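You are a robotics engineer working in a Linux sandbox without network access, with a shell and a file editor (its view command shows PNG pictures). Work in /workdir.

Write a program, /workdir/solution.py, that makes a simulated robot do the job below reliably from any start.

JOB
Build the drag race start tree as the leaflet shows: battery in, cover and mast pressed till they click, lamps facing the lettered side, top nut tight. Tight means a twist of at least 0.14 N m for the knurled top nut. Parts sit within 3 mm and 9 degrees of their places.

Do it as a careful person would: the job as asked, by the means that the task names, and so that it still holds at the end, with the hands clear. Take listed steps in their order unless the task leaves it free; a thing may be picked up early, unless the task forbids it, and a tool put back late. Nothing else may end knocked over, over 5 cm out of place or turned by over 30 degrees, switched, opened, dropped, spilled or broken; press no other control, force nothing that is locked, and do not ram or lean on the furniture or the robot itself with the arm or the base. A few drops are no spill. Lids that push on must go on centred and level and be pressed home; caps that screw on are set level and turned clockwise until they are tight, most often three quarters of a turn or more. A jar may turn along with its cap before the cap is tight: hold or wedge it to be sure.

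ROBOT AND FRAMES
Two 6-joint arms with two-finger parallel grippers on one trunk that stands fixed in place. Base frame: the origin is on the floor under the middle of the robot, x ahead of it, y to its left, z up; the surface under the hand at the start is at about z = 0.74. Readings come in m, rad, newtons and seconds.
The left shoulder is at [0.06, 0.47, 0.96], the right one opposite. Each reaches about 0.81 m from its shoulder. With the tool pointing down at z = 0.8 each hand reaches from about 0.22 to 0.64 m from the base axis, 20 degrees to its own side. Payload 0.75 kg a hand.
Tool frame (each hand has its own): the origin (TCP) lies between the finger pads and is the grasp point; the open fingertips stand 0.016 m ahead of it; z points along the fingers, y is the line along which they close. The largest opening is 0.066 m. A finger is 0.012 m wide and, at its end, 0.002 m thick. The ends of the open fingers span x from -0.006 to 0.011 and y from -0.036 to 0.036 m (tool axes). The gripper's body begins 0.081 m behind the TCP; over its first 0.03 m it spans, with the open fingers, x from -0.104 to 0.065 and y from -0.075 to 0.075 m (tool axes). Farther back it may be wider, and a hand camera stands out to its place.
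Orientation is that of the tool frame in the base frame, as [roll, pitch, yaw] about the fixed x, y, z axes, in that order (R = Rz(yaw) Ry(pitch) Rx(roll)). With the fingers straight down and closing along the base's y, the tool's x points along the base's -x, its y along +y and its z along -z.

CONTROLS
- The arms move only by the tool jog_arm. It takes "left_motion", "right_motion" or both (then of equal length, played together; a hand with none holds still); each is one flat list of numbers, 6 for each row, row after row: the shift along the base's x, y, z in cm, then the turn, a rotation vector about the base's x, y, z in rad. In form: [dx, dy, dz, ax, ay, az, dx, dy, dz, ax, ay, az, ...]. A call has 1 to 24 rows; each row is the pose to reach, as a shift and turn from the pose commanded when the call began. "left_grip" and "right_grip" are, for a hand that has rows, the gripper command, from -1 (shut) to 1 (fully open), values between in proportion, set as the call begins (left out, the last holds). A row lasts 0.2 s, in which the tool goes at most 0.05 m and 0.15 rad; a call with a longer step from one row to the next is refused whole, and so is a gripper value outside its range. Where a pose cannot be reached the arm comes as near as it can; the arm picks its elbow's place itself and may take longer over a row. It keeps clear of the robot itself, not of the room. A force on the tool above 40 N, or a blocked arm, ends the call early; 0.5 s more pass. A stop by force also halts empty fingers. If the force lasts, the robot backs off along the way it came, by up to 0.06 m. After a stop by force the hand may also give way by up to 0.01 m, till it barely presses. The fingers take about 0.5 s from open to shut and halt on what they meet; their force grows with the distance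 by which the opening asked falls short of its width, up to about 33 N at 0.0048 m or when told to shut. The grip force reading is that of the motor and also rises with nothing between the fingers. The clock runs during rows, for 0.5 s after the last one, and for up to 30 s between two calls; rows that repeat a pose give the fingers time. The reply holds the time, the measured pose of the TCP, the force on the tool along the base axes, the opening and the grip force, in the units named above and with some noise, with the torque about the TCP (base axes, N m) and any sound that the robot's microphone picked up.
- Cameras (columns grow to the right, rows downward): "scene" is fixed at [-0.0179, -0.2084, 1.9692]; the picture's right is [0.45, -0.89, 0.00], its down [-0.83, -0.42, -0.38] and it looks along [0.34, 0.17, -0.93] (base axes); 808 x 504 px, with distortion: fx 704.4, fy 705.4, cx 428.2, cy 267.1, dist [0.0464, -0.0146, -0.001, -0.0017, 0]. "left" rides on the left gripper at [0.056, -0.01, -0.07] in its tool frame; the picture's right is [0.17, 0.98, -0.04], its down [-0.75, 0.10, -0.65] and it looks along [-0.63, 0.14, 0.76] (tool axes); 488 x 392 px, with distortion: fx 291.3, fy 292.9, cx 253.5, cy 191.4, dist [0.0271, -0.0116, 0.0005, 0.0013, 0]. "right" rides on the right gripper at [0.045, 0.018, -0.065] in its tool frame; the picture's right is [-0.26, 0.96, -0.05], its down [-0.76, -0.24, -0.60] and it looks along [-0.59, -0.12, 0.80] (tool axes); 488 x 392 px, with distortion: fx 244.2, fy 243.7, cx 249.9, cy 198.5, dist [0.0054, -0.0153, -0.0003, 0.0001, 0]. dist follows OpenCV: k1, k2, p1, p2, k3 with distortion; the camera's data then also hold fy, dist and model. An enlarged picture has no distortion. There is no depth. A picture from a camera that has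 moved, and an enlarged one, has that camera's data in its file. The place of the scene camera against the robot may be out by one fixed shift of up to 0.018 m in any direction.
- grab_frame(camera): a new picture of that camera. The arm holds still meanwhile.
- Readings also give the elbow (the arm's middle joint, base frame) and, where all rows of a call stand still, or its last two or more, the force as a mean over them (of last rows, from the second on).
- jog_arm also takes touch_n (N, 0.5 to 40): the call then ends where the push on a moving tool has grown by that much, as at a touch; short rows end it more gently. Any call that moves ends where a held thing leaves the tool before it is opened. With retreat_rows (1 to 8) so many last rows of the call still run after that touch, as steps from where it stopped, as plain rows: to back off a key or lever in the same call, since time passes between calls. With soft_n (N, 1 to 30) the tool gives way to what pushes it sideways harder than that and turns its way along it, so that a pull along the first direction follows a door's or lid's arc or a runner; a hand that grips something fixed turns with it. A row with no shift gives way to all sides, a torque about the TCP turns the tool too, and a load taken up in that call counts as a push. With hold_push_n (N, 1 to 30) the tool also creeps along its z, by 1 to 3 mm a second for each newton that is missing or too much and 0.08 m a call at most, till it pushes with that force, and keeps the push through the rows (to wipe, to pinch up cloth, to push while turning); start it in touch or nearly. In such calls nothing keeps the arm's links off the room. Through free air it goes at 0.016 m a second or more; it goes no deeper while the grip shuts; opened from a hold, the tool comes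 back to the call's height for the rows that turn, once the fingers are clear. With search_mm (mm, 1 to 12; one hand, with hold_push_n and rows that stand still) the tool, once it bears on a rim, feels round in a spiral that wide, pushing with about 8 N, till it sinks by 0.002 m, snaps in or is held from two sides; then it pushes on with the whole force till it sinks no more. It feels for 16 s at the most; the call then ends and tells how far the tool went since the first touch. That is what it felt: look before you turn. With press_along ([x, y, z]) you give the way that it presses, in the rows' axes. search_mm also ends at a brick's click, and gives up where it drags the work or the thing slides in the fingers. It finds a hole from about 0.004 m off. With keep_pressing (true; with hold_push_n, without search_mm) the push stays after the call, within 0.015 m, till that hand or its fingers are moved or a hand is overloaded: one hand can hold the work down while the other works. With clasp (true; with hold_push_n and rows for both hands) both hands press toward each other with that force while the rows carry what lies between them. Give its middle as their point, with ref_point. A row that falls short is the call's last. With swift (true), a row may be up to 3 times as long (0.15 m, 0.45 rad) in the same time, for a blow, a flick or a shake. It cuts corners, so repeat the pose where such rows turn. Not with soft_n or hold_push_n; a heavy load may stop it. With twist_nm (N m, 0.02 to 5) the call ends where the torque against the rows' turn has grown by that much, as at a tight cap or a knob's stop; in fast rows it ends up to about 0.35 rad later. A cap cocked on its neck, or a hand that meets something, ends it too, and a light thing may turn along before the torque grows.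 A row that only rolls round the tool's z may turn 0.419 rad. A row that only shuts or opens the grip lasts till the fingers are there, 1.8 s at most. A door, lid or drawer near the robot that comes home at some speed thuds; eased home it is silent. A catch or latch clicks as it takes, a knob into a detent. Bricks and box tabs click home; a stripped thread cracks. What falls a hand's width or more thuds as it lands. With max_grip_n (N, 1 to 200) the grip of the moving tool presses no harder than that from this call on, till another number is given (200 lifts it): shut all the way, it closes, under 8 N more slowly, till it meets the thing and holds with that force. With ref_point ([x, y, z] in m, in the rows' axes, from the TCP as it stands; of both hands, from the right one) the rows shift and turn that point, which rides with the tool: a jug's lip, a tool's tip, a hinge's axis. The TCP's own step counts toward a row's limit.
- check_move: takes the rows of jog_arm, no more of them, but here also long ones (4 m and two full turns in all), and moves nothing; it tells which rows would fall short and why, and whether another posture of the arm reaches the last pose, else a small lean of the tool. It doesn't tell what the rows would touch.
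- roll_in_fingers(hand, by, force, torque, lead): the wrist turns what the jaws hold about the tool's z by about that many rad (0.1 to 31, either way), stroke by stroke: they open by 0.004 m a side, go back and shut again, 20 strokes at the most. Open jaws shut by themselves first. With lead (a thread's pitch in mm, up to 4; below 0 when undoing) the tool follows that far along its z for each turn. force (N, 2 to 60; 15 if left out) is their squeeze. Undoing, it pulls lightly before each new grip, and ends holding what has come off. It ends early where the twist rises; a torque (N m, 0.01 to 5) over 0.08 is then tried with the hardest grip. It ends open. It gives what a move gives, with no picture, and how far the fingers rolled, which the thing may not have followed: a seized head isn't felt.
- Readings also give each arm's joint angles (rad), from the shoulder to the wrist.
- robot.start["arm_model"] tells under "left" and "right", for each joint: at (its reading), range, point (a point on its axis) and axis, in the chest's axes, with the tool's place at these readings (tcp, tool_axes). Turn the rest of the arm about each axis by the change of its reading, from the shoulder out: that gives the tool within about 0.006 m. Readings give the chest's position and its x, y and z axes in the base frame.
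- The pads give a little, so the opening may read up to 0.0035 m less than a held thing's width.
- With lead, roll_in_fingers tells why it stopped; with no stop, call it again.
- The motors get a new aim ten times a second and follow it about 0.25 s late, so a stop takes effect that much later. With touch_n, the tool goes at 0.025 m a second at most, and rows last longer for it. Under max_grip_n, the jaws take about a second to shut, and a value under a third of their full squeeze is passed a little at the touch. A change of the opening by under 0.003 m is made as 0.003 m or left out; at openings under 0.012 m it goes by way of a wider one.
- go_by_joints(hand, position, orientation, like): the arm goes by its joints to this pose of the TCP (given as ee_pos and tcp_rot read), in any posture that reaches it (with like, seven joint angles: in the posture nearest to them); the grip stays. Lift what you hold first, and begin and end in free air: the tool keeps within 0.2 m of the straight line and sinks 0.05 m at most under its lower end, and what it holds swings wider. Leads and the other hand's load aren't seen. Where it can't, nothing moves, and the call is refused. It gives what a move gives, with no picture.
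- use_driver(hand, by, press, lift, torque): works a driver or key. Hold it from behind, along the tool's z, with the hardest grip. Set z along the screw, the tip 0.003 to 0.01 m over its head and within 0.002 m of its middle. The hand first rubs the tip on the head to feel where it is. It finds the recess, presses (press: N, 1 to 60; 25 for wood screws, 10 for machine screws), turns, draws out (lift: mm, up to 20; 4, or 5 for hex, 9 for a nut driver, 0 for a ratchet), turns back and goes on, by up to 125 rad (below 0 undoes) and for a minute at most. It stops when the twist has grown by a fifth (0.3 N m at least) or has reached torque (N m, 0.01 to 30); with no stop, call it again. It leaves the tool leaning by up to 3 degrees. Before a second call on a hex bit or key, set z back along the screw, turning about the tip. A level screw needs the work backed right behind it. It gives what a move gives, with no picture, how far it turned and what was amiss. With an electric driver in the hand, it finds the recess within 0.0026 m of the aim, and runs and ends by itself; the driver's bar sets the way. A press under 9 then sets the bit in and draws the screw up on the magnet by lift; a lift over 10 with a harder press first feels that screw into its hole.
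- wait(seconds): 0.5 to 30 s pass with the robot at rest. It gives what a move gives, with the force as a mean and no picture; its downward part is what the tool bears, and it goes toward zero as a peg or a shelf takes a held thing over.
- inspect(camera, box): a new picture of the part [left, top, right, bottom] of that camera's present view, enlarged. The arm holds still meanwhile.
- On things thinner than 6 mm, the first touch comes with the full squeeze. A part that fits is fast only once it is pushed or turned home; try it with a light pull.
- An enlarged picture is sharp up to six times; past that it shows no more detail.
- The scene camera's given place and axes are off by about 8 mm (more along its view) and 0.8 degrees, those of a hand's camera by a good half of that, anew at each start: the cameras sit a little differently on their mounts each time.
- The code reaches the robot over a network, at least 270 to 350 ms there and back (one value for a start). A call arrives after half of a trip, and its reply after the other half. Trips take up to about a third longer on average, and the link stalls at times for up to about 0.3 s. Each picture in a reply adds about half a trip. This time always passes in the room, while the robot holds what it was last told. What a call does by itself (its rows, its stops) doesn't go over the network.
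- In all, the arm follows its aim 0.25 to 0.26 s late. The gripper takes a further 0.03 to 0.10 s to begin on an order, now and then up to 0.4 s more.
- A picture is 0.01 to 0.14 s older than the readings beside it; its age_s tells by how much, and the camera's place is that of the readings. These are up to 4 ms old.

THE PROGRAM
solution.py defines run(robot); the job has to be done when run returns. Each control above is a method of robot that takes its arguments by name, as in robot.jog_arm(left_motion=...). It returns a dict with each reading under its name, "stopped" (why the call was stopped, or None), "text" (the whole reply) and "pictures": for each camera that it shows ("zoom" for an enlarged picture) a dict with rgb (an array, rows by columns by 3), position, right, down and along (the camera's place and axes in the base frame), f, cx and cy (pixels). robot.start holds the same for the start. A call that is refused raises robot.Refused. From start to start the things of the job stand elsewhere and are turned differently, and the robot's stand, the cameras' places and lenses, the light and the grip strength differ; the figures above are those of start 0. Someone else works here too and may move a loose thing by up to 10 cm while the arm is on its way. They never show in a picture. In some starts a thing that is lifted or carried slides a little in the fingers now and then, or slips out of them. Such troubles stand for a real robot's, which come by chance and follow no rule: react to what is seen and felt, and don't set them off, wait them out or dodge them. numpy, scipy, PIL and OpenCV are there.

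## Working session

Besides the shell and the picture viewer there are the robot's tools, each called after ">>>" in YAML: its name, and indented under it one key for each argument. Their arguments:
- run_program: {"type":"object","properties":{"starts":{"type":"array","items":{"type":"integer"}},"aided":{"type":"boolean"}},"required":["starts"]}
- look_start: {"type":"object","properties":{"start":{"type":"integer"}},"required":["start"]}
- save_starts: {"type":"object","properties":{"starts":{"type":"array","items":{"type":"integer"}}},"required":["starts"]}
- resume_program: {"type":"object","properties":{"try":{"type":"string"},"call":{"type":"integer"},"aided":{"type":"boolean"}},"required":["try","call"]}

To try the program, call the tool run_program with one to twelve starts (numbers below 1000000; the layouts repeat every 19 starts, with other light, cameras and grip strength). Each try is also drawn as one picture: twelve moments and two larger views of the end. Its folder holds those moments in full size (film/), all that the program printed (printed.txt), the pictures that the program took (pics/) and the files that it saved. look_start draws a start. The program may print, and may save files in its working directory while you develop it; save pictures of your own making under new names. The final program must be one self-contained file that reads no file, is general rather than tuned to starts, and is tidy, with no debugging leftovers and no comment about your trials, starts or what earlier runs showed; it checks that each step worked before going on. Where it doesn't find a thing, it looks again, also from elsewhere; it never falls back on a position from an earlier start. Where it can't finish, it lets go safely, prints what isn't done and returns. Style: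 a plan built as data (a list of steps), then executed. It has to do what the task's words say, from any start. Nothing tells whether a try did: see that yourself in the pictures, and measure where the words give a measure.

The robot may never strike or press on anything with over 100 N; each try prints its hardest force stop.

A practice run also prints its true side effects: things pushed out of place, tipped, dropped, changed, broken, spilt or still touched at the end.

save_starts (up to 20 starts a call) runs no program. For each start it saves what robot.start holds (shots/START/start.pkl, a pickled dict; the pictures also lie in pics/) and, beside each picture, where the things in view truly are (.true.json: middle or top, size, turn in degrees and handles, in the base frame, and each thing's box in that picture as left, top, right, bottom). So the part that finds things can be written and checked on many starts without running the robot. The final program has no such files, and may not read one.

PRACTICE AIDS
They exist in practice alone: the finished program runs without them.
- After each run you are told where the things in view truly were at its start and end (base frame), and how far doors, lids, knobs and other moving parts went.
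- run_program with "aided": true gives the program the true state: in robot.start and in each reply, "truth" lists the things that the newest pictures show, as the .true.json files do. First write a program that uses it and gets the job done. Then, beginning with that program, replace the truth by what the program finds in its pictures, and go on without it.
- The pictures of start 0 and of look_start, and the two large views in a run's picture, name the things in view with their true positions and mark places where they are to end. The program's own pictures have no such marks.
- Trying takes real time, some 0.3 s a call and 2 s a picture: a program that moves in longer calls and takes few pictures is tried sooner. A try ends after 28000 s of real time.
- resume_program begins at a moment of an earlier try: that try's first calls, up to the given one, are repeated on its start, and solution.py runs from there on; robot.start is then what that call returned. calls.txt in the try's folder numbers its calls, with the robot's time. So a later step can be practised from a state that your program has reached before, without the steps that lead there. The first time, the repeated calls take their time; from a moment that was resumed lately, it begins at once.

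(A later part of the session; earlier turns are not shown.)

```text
truly, at the start (base frame, m): start tree base middle [0.538, -0.022, 0.763], turned -101.0 degrees; block battery middle [0.437, -0.103, 0.753], turned -156.0 degrees; red lamp pod middle [0.32, 0.033, 0.755], turned -92.0 degrees; green lamp pod middle [0.428, 0.163, 0.755], turned -170.0 degrees; amber lamp pod middle [0.507, 0.239, 0.755], turned -86.0 degrees; amber lamp pod middle [0.403, 0.075, 0.755], turned -159.0 degrees; amber lamp pod middle [0.459, -0.163, 0.755], turned 177.0 degrees; white lamp pod middle [0.398, 0.242, 0.755], turned -75.0 degrees; battery cover middle [0.485, -0.252, 0.756], turned -146.0 degrees; square mast middle [0.547, -0.153, 0.827], turned -80.0 degrees; knurled top nut middle [0.388, -0.243, 0.755], turned 0.0 degrees; boxed car middle [0.601, -0.362, 0.757], turned 24.0 degrees; flat teal box left front ear middle [0.483, -0.492, 0.745], turned to -0.0 degrees (shut 90.0, open 0.0); start tree leaflet middle [0.707, 0.048, 0.876], turned -80.0 degrees; flat teal box left side middle [0.574, -0.475, 0.745], turned to 0.0 degrees (shut 90.0, open 0.0)
truly, at the end (base frame, m): start tree base middle [0.391, -0.08, 0.763], turned -100.0 degrees; block battery middle [0.384, -0.117, 0.772], turned -99.0 degrees; red lamp pod middle [0.393, -0.051, 0.792], turned -98.0 degrees; green lamp pod middle [0.393, -0.051, 0.812], turned -100.0 degrees; amber lamp pod middle [0.393, -0.05, 0.832], turned -100.0 degrees; amber lamp pod middle [0.393, -0.051, 0.853], turned -100.0 degrees; amber lamp pod middle [0.393, -0.051, 0.873], turned -100.0 degrees; white lamp pod middle [0.393, -0.05, 0.893], turned -100.0 degrees; battery cover middle [0.385, -0.118,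 0.774], turned -99.0 degrees; knurled top nut middle [0.396, -0.051, 0.914], turned -159.0 degrees
truly, parts that move: flat teal box left front ear turns from 90 (shut) to 0 (open) degrees: -0 at the start, -0 to -0 on the way, -0 at the end; flat teal box left side turns from 90 (shut) to 0 (open) degrees: 0 at the start, 0 to 0 on the way, 0 at the end; flat teal box inner wall turns from 90 (shut) to 0 (open) degrees: 0 at the start, 0 to 0 on the way, 0 at the end; flat teal box wall top turns from 90 (shut) to 0 (open) degrees: -0 at the start, -0 to -0 on the way, -0 at the end; flat teal box front wall turns from 90 (shut) to 0 (open) degrees: -0 at the start, -0 to -0 on the way, -0 at the end; flat teal box right front ear turns from 90 (shut) to 0 (open) degrees: -0 at the start, -0 to -0 on the way, -0 at the end; flat teal box left back ear turns from 90 (shut) to 0 (open) degrees: 0 at the start, 0 to 0 on the way, 0 at the end; flat teal box left lid wing turns from 90 (shut) to 0 (open) degrees: 0 at the start, 0 to 0 on the way, 0 at the end

start 282: the program ran to its end; ended at 1534 s after 610 calls; force stops 0; side effects: none; picture: runs/038_start282/film.png
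truly, at the start (base frame, m): start tree base middle [0.415, -0.2, 0.757], turned -6.0 degrees; block battery middle [0.322, -0.063, 0.747], turned 79.0 degrees; red lamp pod middle [0.27, -0.259, 0.749], turned 132.0 degrees; green lamp pod middle [0.309, 0.142, 0.749], turned -126.0 degrees; amber lamp pod middle [0.291, 0.043, 0.749], turned 128.0 degrees; amber lamp pod middle [0.431, -0.368, 0.749], turned 109.0 degrees; amber lamp pod middle [0.383, -0.059, 0.749], turned -88.0 degrees; white lamp pod middle [0.444, -0.064, 0.749], turned -37.0 degrees; battery cover middle [0.387, 0.039, 0.75], turned 110.0 degrees; square mast middle [0.425, -0.28, 0.82], turned -97.0 degrees; knurled top nut middle [0.355, -0.263, 0.748], turned 46.0 degrees; boxed car middle [0.353, -0.538, 0.78], turned -115.0 degrees; flat teal box left side middle [0.356, -0.596, 0.739], turned to 0.0 degrees (shut 90.0, open 0.0); flat teal box left back ear middle [0.446, -0.607, 0.739], turned to 0.0 degrees (shut 90.0, open 0.0); start tree leaflet middle [0.631, -0.133, 0.87], turned -99.0 degrees; flat teal box left front ear middle [0.264, -0.585, 0.739], turned to -0.0 degrees (shut 90.0, open 0.0)
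truly, at the end (base frame, m): start tree base middle [0.415, -0.2, 0.757], turned -6.0 degrees; block battery middle [0.453, -0.205, 0.766], turned -6.0 degrees; red lamp pod middle [0.385, -0.2, 0.785], turned -9.0 degrees; green lamp pod middle [0.386, -0.2, 0.805], turned -6.0 degrees; amber lamp pod middle [0.386, -0.201, 0.825], turned -6.0 degrees; amber lamp pod middle [0.386, -0.201, 0.846], turned -6.0 degrees; amber lamp pod middle [0.386, -0.2, 0.866], turned -6.0 degrees; white lamp pod middle [0.386, -0.2, 0.886], turned -6.0 degrees; battery cover middle [0.453, -0.204, 0.767], turned -6.0 degrees; knurled top nut middle [0.386, -0.197, 0.907], turned 16.0 degrees; flat teal box right front ear middle [0.24, -0.779, 0.739], turned to -0.0 degrees (shut 90.0, open 0.0); flat teal box inner wall middle [0.205, -0.676, 0.739], turned to 0.0 degrees (shut 90.0, open 0.0); flat teal box wall top middle [0.229, -0.679, 0.739], turned to -0.0 degrees (shut 90.0, open 0.0); flat teal box front wall middle [0.254, -0.682, 0.739], turned to -0.0 degrees (shut 90.0, open 0.0); boxed car middle [0.309, -0.891, 0.751], turned -7.0 degrees; flat teal box right side middle [0.332, -0.791, 0.739], turned to 0.0 degrees (shut 90.0, open 0.0)
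truly, parts that move: flat teal box left side turns from 90 (shut) to 0 (open) degrees: 0 at the start, 0 to 0 on the way, 0 at the end; flat teal box left back ear turns from 90 (shut) to 0 (open) degrees: 0 at the start, 0 to 0 on the way, 0 at the end; flat teal box left front ear turns from 90 (shut) to 0 (open) degrees: -0 at the start, -0 to -0 on the way, -0 at the end; flat teal box front wall turns from 90 (shut) to 0 (open) degrees: -0 at the start, -0 to -0 on the way, -0 at the end; flat teal box wall top turns from 90 (shut) to 0 (open) degrees: -0 at the start, -0 to -0 on the way, -0 at the end; flat teal box right front ear turns from 90 (shut) to 0 (open) degrees: -0 at the start, -0 to -0 on the way, -0 at the end; flat teal box inner wall turns from 90 (shut) to 0 (open) degrees: 0 at the start, 0 to 0 on the way, 0 at the end; flat teal box right side turns from 90 (shut) to 0 (open) degrees: 0 at the start, 0 to 0 on the way, 0 at the end
slide on lamp pod 6 (white): the white pod is not to be seen where it was

start 283: the program ran to its end; ended at 1920 s after 760 calls; force stops 0; side effects: none; picture: runs/038_start283/film.png
truly, at the start (base frame, m): start tree base middle [0.468, 0.02, 0.76], turned -116.0 degrees; block battery middle [0.384, 0.078, 0.749], turned -131.0 degrees; red lamp pod middle [0.353, 0.175, 0.751], turned -72.0 degrees; green lamp pod middle [0.284, -0.194, 0.751], turned -51.0 degrees; amber lamp pod middle [0.31, -0.032, 0.751], turned -100.0 degrees; amber lamp pod middle [0.401, -0.128, 0.751], turned -20.0 degrees; amber lamp pod middle [0.518, 0.169, 0.751], turned -100.0 degrees; white lamp pod middle [0.411, -0.077, 0.751], turned 166.0 degrees; battery cover middle [0.416, -0.292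, 0.752], turned 134.0 degrees; square mast middle [0.423, -0.205, 0.828], turned -102.0 degrees; knurled top nut middle [0.323, -0.14, 0.75], turned -89.0 degrees; start tree leaflet middle [0.648, -0.08, 0.871], turned -102.0 degrees; boxed car middle [0.33, -0.442, 0.758], turned -25.0 degrees
truly, at the end (base frame, m): start tree base middle [0.363, -0.098, 0.76], turned -116.0 degrees; block battery middle [0.344, -0.135, 0.768], turned -116.0 degrees; red lamp pod middle [0.374, -0.068, 0.79], turned -116.0 degrees; green lamp pod middle [0.374, -0.068, 0.812], turned -116.0 degrees; amber lamp pod middle [0.374, -0.069, 0.856], turned -115.0 degrees; amber lamp pod middle [0.374, -0.069, 0.878], turned -116.0 degrees; amber lamp pod middle [0.374, -0.068, 0.834], turned -116.0 degrees; white lamp pod middle [0.374, -0.069, 0.9], turned -116.0 degrees; battery cover middle [0.345, -0.136, 0.771], turned -116.0 degrees; knurled top nut middle [0.377, -0.07, 0.922], turned -63.0 degrees; boxed car middle [0.206, -0.852, 0.752], turned -50.0 degrees; flat teal box front wall middle [0.217, -0.591, 0.74], turned to -0.0 degrees (shut 90.0, open 0.0); flat teal box middle [0.305, -0.61, 0.74], turned -102.0 degrees; flat teal box right back ear middle [0.373, -0.724, 0.74], turned to 0.0 degrees (shut 90.0, open 0.0); flat teal box left front ear middle [0.235, -0.494, 0.74], turned to -0.0 degrees (shut 90.0, open 0.0); flat teal box back wall middle [0.394, -0.629, 0.74], turned to -0.0 degrees (shut 90.0, open 0.0)
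truly, parts that move: flat teal box back wall turns from 90 (shut) to 0 (open) degrees: -0 at the start, -0 to -0 on the way, -0 at the end; flat teal box left back ear turns from 90 (shut) to 0 (open) degrees: 0 at the start, 0 to 0 on the way, 0 at the end; flat teal box lid turns from 90 (shut) to 0 (open) degrees: -0 at the start, -0 to -0 on the way, -0 at the end; flat teal box left lid wing turns from 90 (shut) to 0 (open) degrees: 0 at the start, 0 to 0 on the way, 0 at the end; flat teal box right back ear turns from 90 (shut) to 0 (open) degrees: 0 at the start, 0 to 0 on the way, 0 at the end; flat teal box left side turns from 90 (shut) to 0 (open) degrees: 0 at the start, 0 to 0 on the way, 0 at the end; flat teal box front wall turns from 90 (shut) to 0 (open) degrees: -0 at the start, -0 to -0 on the way, -0 at the end; flat teal box left front ear turns from 90 (shut) to 0 (open) degrees: -0 at the start, -0 to -0 on the way, -0 at the end

start 284: the program ran to its end; ended at 4502 s after 954 calls; force stops 1, the hardest at 40 N; side effects: none; picture: runs/038_start284/film.png
truly, at the start (base frame, m): start tree base middle [0.469, -0.006, 0.755], turned 2.0 degrees; block battery middle [0.393, 0.171, 0.745], turned -153.0 degrees; red lamp pod middle [0.386, -0.091, 0.747], turned 29.0 degrees; green lamp pod middle [0.455, 0.123, 0.747], turned -68.0 degrees; amber lamp pod middle [0.5, 0.277, 0.747], turned -107.0 degrees; amber lamp pod middle [0.328, -0.231, 0.746], turned 159.0 degrees; amber lamp pod middle [0.511, 0.078, 0.747], turned 63.0 degrees; white lamp pod middle [0.353, 0.252, 0.747], turned 132.0 degrees; battery cover middle [0.343, 0.076, 0.748], turned -155.0 degrees; square mast middle [0.485,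 -0.127, 0.818], turned -95.0 degrees; knurled top nut middle [0.341, 0.139, 0.746], turned 23.0 degrees; boxed car middle [0.403, -0.359, 0.749], turned -33.0 degrees; start tree leaflet middle [0.683, 0.018, 0.868], turned -94.0 degrees; flat teal box left front ear middle [0.334, -0.437, 0.737], turned to -0.0 degrees (shut 90.0, open 0.0)
truly, at the end (base frame, m): start tree base middle [0.341, 0.024, 0.755], turned 109.0 degrees; block battery middle [0.328, 0.061, 0.764], turned 109.0 degrees; red lamp pod middle [0.353, -0.002, 0.783], turned 108.0 degrees; green lamp pod middle [0.354, -0.002, 0.803], turned 108.0 degrees; amber lamp pod middle [0.353, -0.002, 0.864], turned 109.0 degrees; amber lamp pod middle [0.353, -0.002, 0.824], turned 109.0 degrees; amber lamp pod middle [0.353, -0.002, 0.844], turned 109.0 degrees; white lamp pod middle [0.353, -0.001, 0.884], turned 113.0 degrees; battery cover middle [0.329, 0.061, 0.765], turned 109.0 degrees; knurled top nut middle [0.35, -0.003, 0.907], turned -37.0 degrees; flat teal box right front ear middle [0.317, -0.632, 0.737], turned to -0.0 degrees (shut 90.0, open 0.0); boxed car middle [0.39, -0.741, 0.749], turned -5.0 degrees; flat teal box inner wall middle [0.278, -0.53, 0.737], turned to 0.0 degrees (shut 90.0, open 0.0); flat teal box wall top middle [0.303, -0.532, 0.737], turned to -0.0 degrees (shut 90.0, open 0.0); flat teal box front wall middle [0.327, -0.535, 0.737], turned to -0.0 degrees (shut 90.0, open 0.0); flat teal box right side middle [0.409, -0.641, 0.737], turned to 0.0 degrees (shut 90.0, open 0.0)
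truly, parts that move: flat teal box left front ear turns from 90 (shut) to 0 (open) degrees: -0 at the start, -0 to -0 on the way, -0 at the end; flat teal box right side turns from 90 (shut) to 0 (open) degrees: 0 at the start, 0 to 0 on the way, 0 at the end; flat teal box right back ear turns from 90 (shut) to 0 (open) degrees: 0 at the start, 0 to 0 on the way, 0 at the end; flat teal box back wall turns from 90 (shut) to 0 (open) degrees: -0 at the start, -0 to -0 on the way, -0 at the end; flat teal box right front ear turns from 90 (shut) to 0 (open) degrees: -0 at the start, -0 to -0 on the way, -0 at the end; flat teal box inner wall turns from 90 (shut) to 0 (open) degrees: 0 at the start, 0 to 0 on the way, 0 at the end; flat teal box wall top turns from 90 (shut) to 0 (open) degrees: -0 at the start, -0 to -0 on the way, -0 at the end; flat teal box front wall turns from 90 (shut) to 0 (open) degrees: -0 at the start, -0 to -0 on the way, -0 at the end
press the cover on till it clicks: the cover did not click
press the cover on till it clicks: the cover did not click
press the cover on till it clicks: the left arm was stopped: stopped in row 3 (left hand): the force on the tool passed its limit at 40 N (the readings are from after the stop); the commanded pose is now the measured one
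screw the top nut tight: the left arm was stopped: stopped in row 9 (left hand): the held thing left the tool; the commanded pose is now the measured one
screw the top nut tight: the base is not to be seen where it was
screw the top nut tight: the base was not found
screw the top nut tight: the base was not found
screw the top nut tight: the base was not found
screw the top nut tight: the base was not found
screw the top nut tight: the base was not found
screw the top nut tight: the base was not found
Not done: screw the top nut tight

start 285: the program ran to its end; ended at 2253 s after 863 calls; force stops 0; side effects: none; picture: runs/038_start285/film.png
truly, at the start (base frame, m): start tree base middle [0.399, -0.147, 0.759], turned -115.0 degrees; block battery middle [0.599, -0.163, 0.749], turned 127.0 degrees; red lamp pod middle [0.473, 0.19, 0.751], turned 99.0 degrees; green lamp pod middle [0.505, 0.067, 0.751], turned 78.0 degrees; amber lamp pod middle [0.302, 0.135, 0.751], turned -14.0 degrees; amber lamp pod middle [0.342, -0.023, 0.751], turned 98.0 degrees; amber lamp pod middle [0.535, 0.135, 0.751], turned 122.0 degrees; white lamp pod middle [0.431, 0.287, 0.751], turned 139.0 degrees; battery cover middle [0.415, 0.036, 0.752], turned 84.0 degrees; square mast middle [0.528, -0.111, 0.825], turned -78.0 degrees; knurled top nut middle [0.529, -0.028, 0.75], turned -66.0 degrees; start tree leaflet middle [0.682, 0.096, 0.871], turned -78.0 degrees; boxed car middle [0.578, -0.345, 0.753], turned -32.0 degrees
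truly, at the end (base frame, m): start tree base middle [0.4, -0.147, 0.759], turned -114.0 degrees; red lamp pod middle [0.409, -0.118, 0.789], turned -114.0 degrees; green lamp pod middle [0.408, -0.118, 0.81], turned -114.0 degrees; amber lamp pod middle [0.408, -0.118, 0.852], turned -114.0 degrees; amber lamp pod middle [0.408, -0.118, 0.873], turned -114.0 degrees; amber lamp pod middle [0.408, -0.118, 0.831], turned -114.0 degrees; white lamp pod middle [0.408, -0.118, 0.894], turned -114.0 degrees; battery cover middle [0.383, -0.184, 0.77], turned -115.0 degrees; knurled top nut middle [0.412, -0.12, 0.916], turned -12.0 degrees
truly, parts that move: flat teal box inner wall turns from 90 (shut) to 0 (open) degrees: 0 at the start, 0 to 0 on the way, 0 at the end; flat teal box wall top turns from 90 (shut) to 0 (open) degrees: -0 at the start, -0 to -0 on the way, -0 at the end; flat teal box front wall turns from 90 (shut) to 0 (open) degrees: -0 at the start, -0 to -0 on the way, -0 at the end; flat teal box right front ear turns from 90 (shut) to 0 (open) degrees: -0 at the start, -0 to -0 on the way, -0 at the end; flat teal box left front ear turns from 90 (shut) to 0 (open) degrees: -0 at the start, -0 to -0 on the way, -0 at the end; flat teal box left side turns from 90 (shut) to 0 (open) degrees: 0 at the start, 0 to 0 on the way, 0 at the end; flat teal box left back ear turns from 90 (shut) to 0 (open) degrees: 0 at the start, 0 to 0 on the way, 0 at the end; flat teal box left lid wing turns from 90 (shut) to 0 (open) degrees: 0 at the start, 0 to 0 on the way, 0 at the end
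press the mast in till it clicks: the mast did not go in
slide on lamp pod 2 (green): the green pod is not to be seen where it was
```

```bash
cd /workdir && md5sum solution.py; ls runs/038_start284 runs/038_start284/film; ls runs/038_start284/pics | wc -l; cut -c1-170 runs/038_start284/calls.txt | sed -n '1,3p;690,830p'
```

```text
38016a4cfbcb9f1ee0bf0cbbbb5107b6  solution.py
runs/038_start284:
calls.txt
film
film.png
pics
printed.txt
solution.py

runs/038_start284/film:
00_0s.png
01_106s.png
02_210s.png
03_423s.png
04_649s.png
05_1104s.png
06_1358s.png
07_1944s.png
08_2405s.png
09_3322s.png
10_3941s.png
11_4502s.png
556
1 4.7 s jog_arm
2 9.6 s jog_arm
3 15.0 s jog_arm
690 2337.5 s inspect
691 2369.6 s jog_arm
692 2373.6 s jog_arm
693 2373.9 s inspect
694 2404.9 s jog_arm
695 2410.3 s jog_arm
696 2415.3 s jog_arm
697 2420.3 s jog_arm
698 2420.7 s inspect
699 2452.7 s jog_arm
700 2453.0 s inspect
701 2483.6 s jog_arm
702 2487.0 s jog_arm
703 2487.3 s inspect
704 2520.1 s jog_arm
705 2524.5 s jog_arm
706 2528.7 s jog_arm
707 2529.0 s inspect
708 2529.5 s inspect
709 2530.1 s inspect
710 2530.6 s inspect
711 2531.1 s inspect
712 2531.6 s inspect
713 2532.3 s inspect
714 2532.8 s inspect
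715 2533.3 s inspect
716 2533.8 s inspect
717 2562.3 s jog_arm
718 2566.7 s jog_arm
719 2567.0 s inspect
720 2599.2 s jog_arm
721 2599.5 s inspect
722 2631.6 s jog_arm
723 2635.6 s jog_arm
724 2635.9 s inspect
725 2667.9 s jog_arm
726 2673.4 s jog_arm
727 2678.4 s jog_arm
728 2683.4 s jog_arm
729 2683.8 s inspect
730 2713.7 s jog_arm
731 2714.0 s inspect
732 2747.6 s jog_arm
733 2751.0 s jog_arm
734 2751.4 s inspect
735 2784.3 s jog_arm
736 2788.9 s jog_arm
737 2793.1 s jog_arm
738 2793.4 s inspect
739 2794.0 s inspect
740 2794.6 s inspect
741 2795.2 s inspect
742 2795.6 s inspect
743 2796.1 s inspect
744 2796.6 s inspect
745 2797.1 s inspect
746 2797.5 s inspect
747 2798.0 s inspect
748 2824.7 s jog_arm
749 2829.1 s jog_arm
750 2829.4 s inspect
751 2862.6 s jog_arm
752 2862.9 s inspect
753 2896.1 s jog_arm
754 2900.1 s jog_arm
755 2900.4 s inspect
756 2932.0 s jog_arm
757 2937.4 s jog_arm
758 2942.4 s jog_arm
759 2947.4 s jog_arm
760 2947.8 s inspect
761 2978.4 s jog_arm
762 2978.7 s inspect
763 3010.2 s jog_arm
764 3013.6 s jog_arm
765 3013.9 s inspect
766 3046.8 s jog_arm
767 3051.2 s jog_arm
768 3055.4 s jog_arm
769 3055.7 s inspect
770 3056.2 s inspect
771 3056.7 s inspect
772 3057.2 s inspect
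773 3057.7 s inspect
774 3058.2 s inspect
775 3058.7 s inspect
776 3059.2 s inspect
777 3059.7 s inspect
778 3060.2 s inspect
779 3086.9 s jog_arm
780 3091.3 s jog_arm
781 3091.6 s inspect
782 3121.5 s jog_arm
783 3121.8 s inspect
784 3150.5 s jog_arm
785 3154.5 s jog_arm
786 3154.8 s inspect
787 3183.4 s jog_arm
788 3188.8 s jog_arm
789 3193.9 s jog_arm
790 3198.9 s jog_arm
791 3199.2 s inspect
792 3226.0 s jog_arm
793 3226.3 s inspect
794 3253.1 s jog_arm
795 3256.5 s jog_arm
796 3256.9 s inspect
797 3284.6 s jog_arm
798 3289.0 s jog_arm
799 3293.2 s jog_arm
800 3293.6 s inspect
801 3294.1 s inspect
802 3294.6 s inspect
803 3295.0 s inspect
804 3295.5 s inspect
805 3296.0 s inspect
806 3296.5 s inspect
807 3297.0 s inspect
808 3297.5 s inspect
809 3298.0 s inspect
810 3321.5 s jog_arm
811 3325.9 s jog_arm
812 3326.3 s inspect
813 3354.8 s jog_arm
814 3355.1 s inspect
815 3383.9 s jog_arm
816 3387.9 s jog_arm
817 3388.3 s inspect
818 3417.9 s jog_arm
819 3423.3 s jog_arm
820 3428.3 s jog_arm
821 3433.4 s jog_arm
822 3433.7 s inspect
823 3462.5 s jog_arm
824 3462.8 s inspect
825 3490.3 s jog_arm
826 3493.8 s jog_arm
827 3494.1 s inspect
828 3523.1 s jog_arm
829 3527.5 s jog_arm
830 3531.8 s jog_arm
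```

View /workdir/runs/038_start284/film.png

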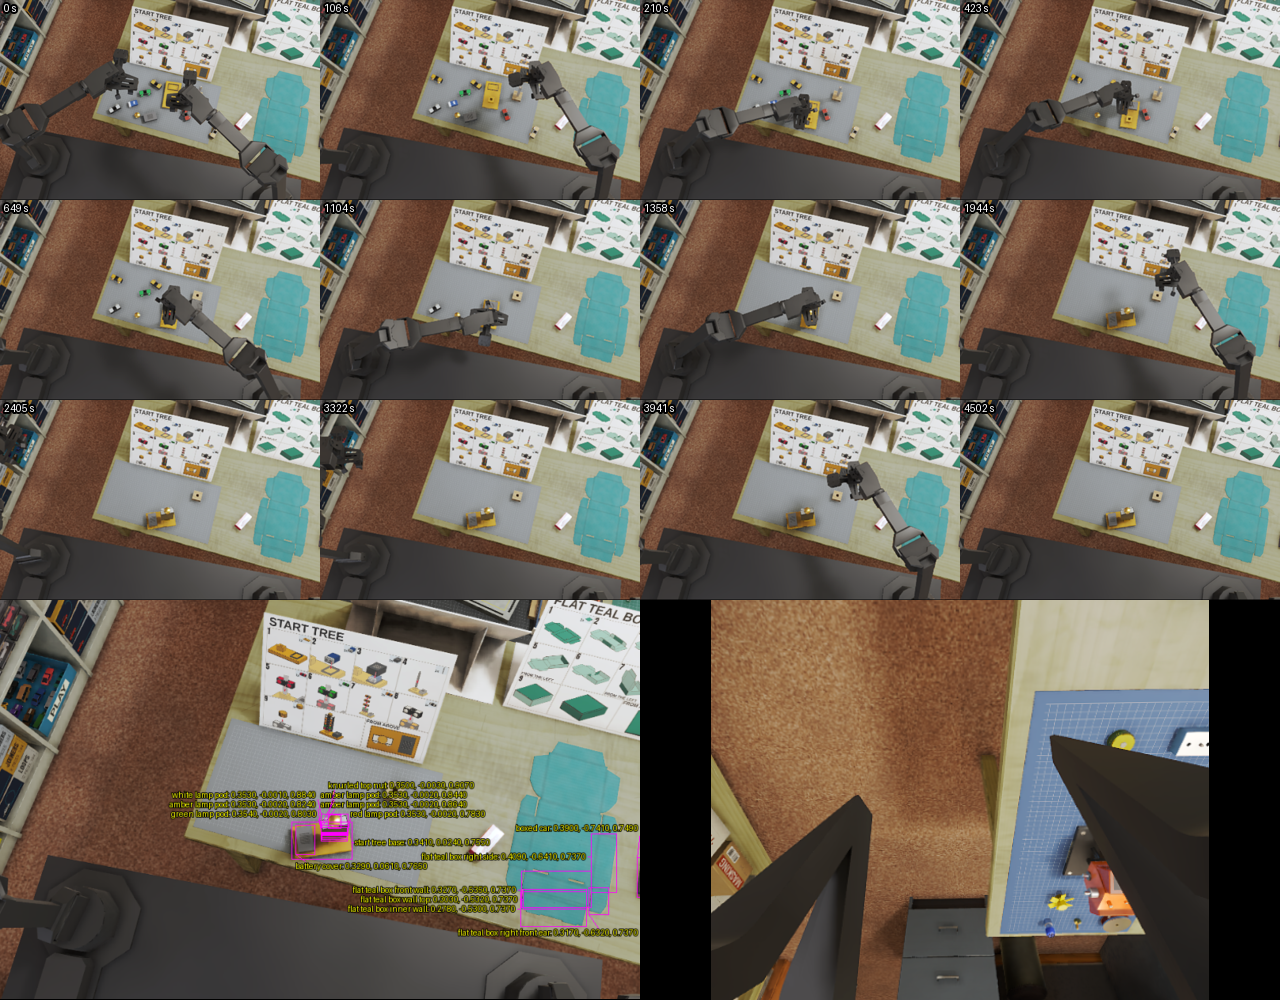

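```bash
cd /workdir && awk '$2>1290 && $2<1640' runs/038_start284/calls.txt | cut -c1-120 | tr '\n' ';'; echo; ls runs/038_start284/pics | grep png | tr '\n' ' ' | cut -c1-2500; cat dev/e3.py | head -60; cat dev/hooks.py | head -120
```

```text
479 1290.6 s inspect;480 1299.5 s jog_arm;481 1302.0 s jog_arm;482 1304.4 s jog_arm;483 1306.0 s jog_arm;484 1307.7 s jog_arm;485 1309.1 s jog_arm;486 1310.5 s jog_arm;487 1312.0 s jog_arm;488 1313.4 s jog_arm;489 1314.8 s jog_arm;490 1316.2 s jog_arm;491 1317.6 s jog_arm;492 1319.0 s jog_arm;493 1320.5 s jog_arm;494 1322.0 s jog_arm;495 1323.5 s jog_arm;496 1324.9 s jog_arm;497 1326.4 s jog_arm;498 1327.8 s jog_arm;499 1329.2 s jog_arm;500 1330.7 s jog_arm;501 1332.1 s jog_arm;502 1333.5 s jog_arm;503 1335.0 s jog_arm;504 1336.8 s jog_arm;505 1338.2 s jog_arm;506 1343.0 s jog_arm;507 1347.8 s jog_arm;508 1352.4 s jog_arm;509 1356.8 s jog_arm;510 1357.2 s inspect;511 1357.9 s inspect;512 1366.7 s jog_arm;513 1369.1 s jog_arm;514 1371.5 s jog_arm;515 1374.0 s jog_arm;516 1375.6 s jog_arm;517 1377.2 s jog_arm;518 1378.7 s jog_arm;519 1380.2 s jog_arm;520 1381.6 s jog_arm;521 1383.0 s jog_arm;522 1384.5 s jog_arm;523 1385.9 s jog_arm;524 1387.3 s jog_arm;525 1388.8 s jog_arm;526 1390.3 s jog_arm;527 1391.7 s jog_arm;528 1393.2 s jog_arm;529 1394.6 s jog_arm;530 1396.1 s jog_arm;531 1397.5 s jog_arm;532 1398.9 s jog_arm;533 1400.3 s jog_arm;534 1401.8 s jog_arm;535 1403.2 s jog_arm;536 1404.7 s jog_arm;537 1406.3 s jog_arm;538 1407.8 s jog_arm;539 1412.4 s jog_arm;540 1417.0 s jog_arm;541 1422.2 s jog_arm;542 1426.6 s jog_arm;543 1426.9 s inspect;544 1427.6 s inspect;545 1442.5 s jog_arm;546 1444.9 s jog_arm;547 1447.3 s jog_arm;548 1449.7 s jog_arm;549 1451.3 s jog_arm;550 1452.9 s jog_arm;551 1454.3 s jog_arm;552 1456.0 s jog_arm;553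 1457.4 s jog_arm;554 1458.8 s jog_arm;555 1460.2 s jog_arm;556 1461.7 s jog_arm;557 1463.1 s jog_arm;558 1464.5 s jog_arm;559 1465.9 s jog_arm;560 1467.3 s jog_arm;561 1468.8 s jog_arm;562 1470.2 s jog_arm;563 1471.7 s jog_arm;564 1473.1 s jog_arm;565 1474.5 s jog_arm;566 1475.9 s jog_arm;567 1477.5 s jog_arm;568 1478.9 s jog_arm;569 1480.3 s jog_arm;570 1482.1 s jog_arm;571 1483.5 s jog_arm;572 1488.2 s jog_arm;573 1493.3 s jog_arm;574 1496.3 s jog_arm;575 1497.8 s jog_arm;576 1499.4 s jog_arm;577 1502.2 s jog_arm;578 1502.6 s inspect;579 1503.3 s inspect;580 1524.8 s jog_arm;581 1529.2 s jog_arm;582 1533.5 s jog_arm;583 1533.8 s inspect;584 1534.3 s inspect;585 1534.8 s inspect;586 1535.2 s inspect;587 1535.8 s inspect;588 1536.3 s inspect;589 1536.8 s inspect;590 1537.2 s inspect;591 1537.7 s inspect;592 1538.2 s inspect;593 1562.3 s jog_arm;594 1566.7 s jog_arm;595 1567.0 s inspect;596 1592.9 s jog_arm;597 1593.2 s inspect;598 1620.4 s jog_arm;599 1624.4 s jog_arm;600 1624.7 s inspect;
000_left.png 000_right.png 000_scene.png 008_zoom.png 009_zoom.png 010_zoom.png 011_zoom.png 012_zoom.png 013_zoom.png 014_zoom.png 015_zoom.png 016_zoom.png 017_zoom.png 023_zoom.png 025_zoom.png 026_zoom.png 029_zoom.png 033_zoom.png 043_zoom.png 045_zoom.png 046_zoom.png 049_zoom.png 053_zoom.png 063_zoom.png 087_zoom.png 092_zoom.png 1000_zoom.png 1001_zoom.png 1002_zoom.png 1003_zoom.png 1004_zoom.png 1005_zoom.png 1006_zoom.png 1007_zoom.png 1010_zoom.png 1012_zoom.png 1015_zoom.png 1021_zoom.png 1023_zoom.png 1026_zoom.png 105_zoom.png 106_zoom.png 125_zoom.png 126_zoom.png 131_zoom.png 141_zoom.png 142_zoom.png 158_zoom.png 159_zoom.png 176_zoom.png 177_zoom.png 199_zoom.png 200_zoom.png 221_zoom.png 236_zoom.png 237_zoom.png 254_zoom.png 255_zoom.png 257_zoom.png 273_zoom.png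 283_zoom.png 284_zoom.png 306_zoom.png 307_zoom.png 314_zoom.png 328_zoom.png 329_zoom.png 351_zoom.png 352_zoom.png 359_zoom.png 372_zoom.png 373_zoom.png 391_zoom.png 392_zoom.png 401_zoom.png 414_zoom.png 415_zoom.png 432_zoom.png 433_zoom.png 437_zoom.png 449_zoom.png 450_zoom.png 463_zoom.png 464_zoom.png 467_zoom.png 477_zoom.png 478_zoom.png 497_zoom.png 498_zoom.png 501_zoom.png 511_zoom.png 512_zoom.png 531_zoom.png 532_zoom.png 563_zoom.png 564_zoom.png 597_zoom.png 598_zoom.png 633_zoom.png 634_zoom.png 639_zoom.png 640_zoom.png 641_zoom.png 642_zoom.png 643_zoom.png 644_zoom.png 645_zoom.png 646_zoom.png 647_zoom.png 648_zoom.png 651_zoom.png 653_zoom.png 657_zoom.png 662_zoom.png 664_zoom.png 668_zoom.png 672_zoom.png 673_zoom.png 674_zoom.png 675_zoom.png 676_zoom.png 677_zoom.png 678_zoom.png 679_zoom.png 680_zoom.png 681_zoom.png 684_zoom.png 687_zoom.png 690_zoom.png 695_zoom.png 698_zoom.png 701_zoom.png 705_zoom.png 706_zoom.png 707_zoom.png 708_zoom.png 709_zoom.png 710_zoom.png 711_zoom.png 712_zoom.png 713_zoom.png 714_zoom.png 718_zoom.png 720_zoom.png 723_zoom.png 729_zoom.png 731_zoom.png 734_zoom.png 738_zoom.png 739_zoom.png 741_zoom.png 742_zoom.png 743_zoom.png 744_zoom.png 745_zoom.png 746_zoom.png 747_zoom.png 748_zoom.png 751_zoom.png 753_zoom.png 756_zoom.png 762_zoom.png 764_zoom.png 767_zoom.png 771_zoom.png 772_zoom.png 773_zoom.png 774_zoom.png 775_zoom.png 776_zoom.png 778_zoom.png 779_zoom.png 780_zoom.png 781_zoom.png 784_zoom.png 786_zoom.png 789_zoom.png 795_zoom.png 797_zoom.png 800_zoom.png 804_zoom.png 805_zoom.png 806_zoom.png 807_zoom.png 808_zoom.png 809_zoom.png 810_zoom.png 811_zoom.png 812_zoom.png 813_zoom.png 817_zoom.png 8
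RESUME=('033_start266',53)
def experiment(b,plan):
    import pickle,glob,json
    from PIL import Image
    d='/workdir/runs/033_start266'
    L=pickle.load(open(d+'/log.pkl','rb'))
    files=sorted(glob.glob(d+'/pics/*zoom.png'),key=lambda f:int(f.split('/')[-1].split('_')[0]))
    vs=[]
    for f,(c,kw,r) in zip(files,[e for e in L[:12] if e[0]=='inspect']):
        v=View(dict(r['pictures']['zoom'],rgb=np.array(Image.open(f).convert('RGB')))); v.pose=b.bench.scene; vs.append(v)
    b.bench.first_views=vs
    for s in plan[1:3]:
        if not carry_out(b,s): break

# ---------------- dev hooks (not in the final program)
import pickle as _pk, time as _time, os as _os, traceback as _tb, copy as _copy
np.set_printoptions(precision=2,suppress=True,linewidth=170)
_R=[None]; _B=[None]; _ST={}; _OUT=[None]; _print=print; _SUM=[]
RESUME=globals().get('RESUME')
def _state():
    b=_B[0]; P=b.bench.parts
    def enc(v):
        if isinstance(v,Part): return ('@part',P.index(v))
        if isinstance(v,Arm): return ('@arm',b.arms.index(v))
        if isinstance(v,Move): return ('@move',{k:enc(x) for k,x in v.__dict__.items()})
        if isinstance(v,Kind): return ('@kind',[p.kind for p in P].index(v))
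        if isinstance(v,list): return [enc(x) for x in v]
        if isinstance(v,tuple): return tuple(enc(x) for x in v)
        return v.copy() if isinstance(v,np.ndarray) and v.size<700 else v
    return [{k:enc(v) for k,v in o.__dict__.items() if not isinstance(v,(Link,Bench,Planner,Chain,Calibration,Shape,_Rec)) and k not in('start','readings','twins','corners','boxes','first_views','skin')} for o in _objs(b)]
def _objs(b): return [b,b.link,b.bench,b.planner,*b.arms,*[a.calibration for a in b.arms],*b.bench.parts]
def _restore(b,st):
    P=list(b.bench.parts); A=list(b.arms)
    def dec(v):
        if isinstance(v,tuple) and len(v)==2 and isinstance(v[0],str) and v[0][:1]=='@':
            return P[v[1]] if v[0]=='@part' else A[v[1]] if v[0]=='@arm' else P[v[1]].kind if v[0]=='@kind' else Move(**{'fits':True,**{k:dec(x) for k,x in v[1].items()}})
        if isinstance(v,list): return [dec(x) for x in v]
        if isinstance(v,tuple): return tuple(dec(x) for x in v)
        return v
    for o,d in zip(_objs(b),st): o.__dict__.update({k:dec(v) for k,v in d.items()})
    for p in P: p.resize(p.scale)
class _Rec:
    def __init__(s,robot):
        s.robot=robot; s.log=[]; s.start=robot.start; s.Refused=robot.Refused; s.n0=0; s.add('start',{},robot.start); s.truth=[]
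    def add(s,name,kw,r):
        q={k:v for k,v in r.items() if k!='pictures'}
        q['pictures']={c:{k:v for k,v in p.items() if k!='rgb'} for c,p in r.get('pictures',{}).items()}
        s.log.append((name,kw,q))
    def __getattr__(s,name):
        def f(**kw):
            if _B[0] and hasattr(_B[0],'move'): _ST.setdefault(N(),_state())
            r=getattr(s.robot,name)(**kw); s.add(name,kw,r)
            if name=='inspect' and r.get('truth'): s.truth=r['truth']
            if name!='inspect':
                ex=[l for l in r['text'].split('\n') if not l.startswith(('time:','left_','right_','chest ','left joints allow','right joints allow','stops so far'))]
                if ex or r['stopped']: say(f'   !{name}:',r['stopped'],'|',' / '.join(ex)[:400])
            return r
        return f
def N(): return len(_R[0].log)-1+_R[0].n0
def say(*a): _print(f'[{N()}]',*a,file=_OUT[0],flush=True)
def print(*a):
    say('PRINT',*a)
    import sys; e=sys.exc_info()[1]
    if e is not None and not isinstance(e,Trouble): say('PRINT CRASH: CRASH',_tb.format_exc())
    if a[0].startswith(('END','Not done')): _print(f'[{N()}]',a[0][:50])
def mmr(g): return np.round(np.r_[g[:3]*1000,np.degrees(g[3:])],1)
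def draw(view,items,name):
    im=view.rgb[:,:,::-1].copy()
    for (sh,pose,bl),col in zip(items,((255,0,255),(255,255,0),(0,255,0))):
        pts=apply(pose,sh.seen(view.eye,pose,bl)[:,:3]); pts=pts[view.shows(pts)]
        for p in view.project(pts): cv2.circle(im,tuple(np.round(p*16).astype(int).tolist()),11,col,-1,cv2.LINE_AA,4)
    cv2.imwrite(f'dbg_{N():04d}_{name}.jpg',im,[cv2.IMWRITE_JPEG_QUALITY,90])
def _wrap(cls,name,after=None,before=None):
    if not hasattr(cls,name): return
    old=getattr(cls,name)
    def f(self,*a,**k):
        c=before(self,*a,**k) if before else None
        r=old(self,*a,**k)
        if after: after(self,r,c,*a,**k)
        return r
    setattr(cls,name,f)
_fit=fit; _F=[]
_bf=best_fit; _INB=[0]
def fit(*a,**k):
    r=_fit(*a,**k)
    if not _INB[0]: _F.append((r,a[0],a[1])); del _F[:-12]
    return r
def best_fit(*a,**k):
    _INB[0]=1; r=_bf(*a,**k); _INB[0]=0; _F.append((r,a[0],a[1])); del _F[:-12]; return r
def _fs(): return ' '.join('%.2f/%d'%(r.share,r.count) for r,_,_ in _F)
def _dr(name):
    if _F:
        r,S,sh=max(_F,key=lambda e:e[0].share); draw(S[-1][0],[(sh,r.pose,S[-1][1])],name.replace(' ','_'))
def _pre(x): _F.clear(); return x
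def _desc(m): return None if m is None else '%s %s w%d tilt%d%s cost%.1f'%(m.part.name,m.arm.name,m.width*1000/m.part.scale,round(np.degrees(np.pi-tilt_of(m.grasp))),'L' if (m.grasp!=m.hold).any() else '',m.cost)
_wrap(Calibration,'learn',before=lambda s,q,t:say('    learn',mmr(gap(s.tool(q),t)),'unc %.1f'%(s.uncertainty(q)*1000)))
_wrap(Bench,'refit',lambda s,r,c,arm,p,*a,**k:(say('  refit',p.name,r,_fs(),mmr(gap(c,p.pose)) if p.pose is not None else None),_dr('refit_'+p.name)),lambda s,arm,p,*a,**k:_pre(p.pose))
_wrap(Bench,'refit_held',lambda s,r,c,arm,*a:(say('  held',s.held.name,_fs(),mmr(gap(c,arm.load))),_dr('held')),lambda s,arm,*a:_pre(arm.load))
_wrap(Bench,'mouth_error',lambda s,r,c,*a:(say('  mouth',_fs(),np.round(r*1000,1)),_dr('mouth')),lambda s,*a:_pre(s.base.pose))
_wrap(Bench,'find_in_seat',lambda s,r,c,arm,p,*a:(say('  SEAT',p.name,_fs(),None if r is None else mmr(gap(s.base.pose@p.seat,r))),_dr('seat')),lambda s,*a:_pre(0))
_wrap(Bench,'calibrate_camera',lambda s,r,c,arm:say('  mount',arm.name,_fs(),mmr(gap(c,arm.mount))),lambda s,arm:_pre(arm.mount))
_wrap(Bench,'_candidates',lambda s,r,c,v,p,*a:say('  cand',p.name,' '.join('%.2f/%d'%(x.share,x.count) for x in r)))
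_wrap(Bench,'find',lambda s,r,c,v,*a,**k:(say('find: missing',[p.name for p in s.missing()],'scale %.3f'%s.base.scale),draw(v,[(sum((p.shape.placed(p.pose) for p in s.standing()),Shape()),np.eye(4),())],'find')))
_wrap(Builder,'take_hold',lambda s,r,c,m:say('gripped w %.1f'%(m.arm.width*1000),m.arm.reading('grip_force')),lambda s,m:say('PICK',_desc(m)))
_wrap(Builder,'set_down',before=lambda s,g:say('SETDOWN',s.bench.held.name,mmr(gap(s.bench.held.pose,g))))
_wrap(Builder,'press_home',before=lambda s,p:say('PRESSHOME'))
_wrap(Arm,'drag',lambda s,r,c,w:say('  dragged',mmr(gap(c,s.pose)),s.reading('ft_force')),lambda s,w:(say('DRAG',w*1000),s.pose)[1])
_wrap(Builder,'turn_nut',lambda s,r,c,be:say('  TWIST %.2f'%r,be,'idle %.2f'%np.median(s.moments[:60] or [0]),np.array(s.moments[max(c,len(s.moments)-12):]) if r>0.08 else ''),lambda s,be:len(s.moments))
_wrap(Builder,'search',before=lambda s,*a:say('SEARCH'))
_IN=[0]
def _hb(s,*a,**k): _IN[0]=1; _F.clear(); return N()
def _ha(s,r,c,goal,point=TIP,*a,**k): _IN[0]=0; say('  home_in',N()-c,'calls',mmr(gap(goal@shift(*point),s.pose@shift(*point))))
_wrap(Arm,'home_in',_ha,_hb)
def _sl(s,r,c,*a,**k):
    b=_B[0]
    if not _IN[0] and b.bench.held is not None and hasattr(b,'twin') and b.bench.base.pose is not None:
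        g=gap(b.over_seat(0),s.pose@s.load)
        if norm(g[:2])<0.02 and c!='press 0': say('    ',c,mmr(g),'F',s.reading('ft_force'),'w %.1f'%(s.width*1000))
    elif c.startswith('press') and int(c[6:])>9: say('    ',c,np.round((apply(s.pose,TIP)-b.over_seat(0)[:3,3])*1000,1),'F',s.reading('ft_force'),'w %.1f'%(s.width*1000))
_wrap(Arm,'rub',lambda s,r,c,*a,**k:_sl(s,r,'rub'))
_wrap(Arm,'lower',_sl,lambda s,*a,**k:'lower')
_wrap(Arm,'press',_sl,lambda s,f,*a,**k:'WIGGLE' if a else 'press %d'%-f[2])
_wrap(Builder,'__init__',before=lambda s,*a:_B.__setitem__(0,s))
_co=carry_out
def carry_out(b,step):
    say('=====',step.task,'t=%.0f'%b.link.readings['time']); _ST[N()]=_state(); return _co(b,step)
_run=run
def run(robot):
    _OUT[0]=open('trace.txt','w'); _R[0]=R=_Rec(robot); t0=_time.time()
    try:
        if RESUME:
            d,R.n0=RESUME; R.start=_pk.load(open(f'/workdir/runs/{d}/start.pkl','rb')); plan=make_plan()
            b=Builder(R,[s.part for s in plan if s.part]); _restore(b,_pk.load(open(f'/workdir/runs/{d}/states.pkl','rb'))[R.n0])
```

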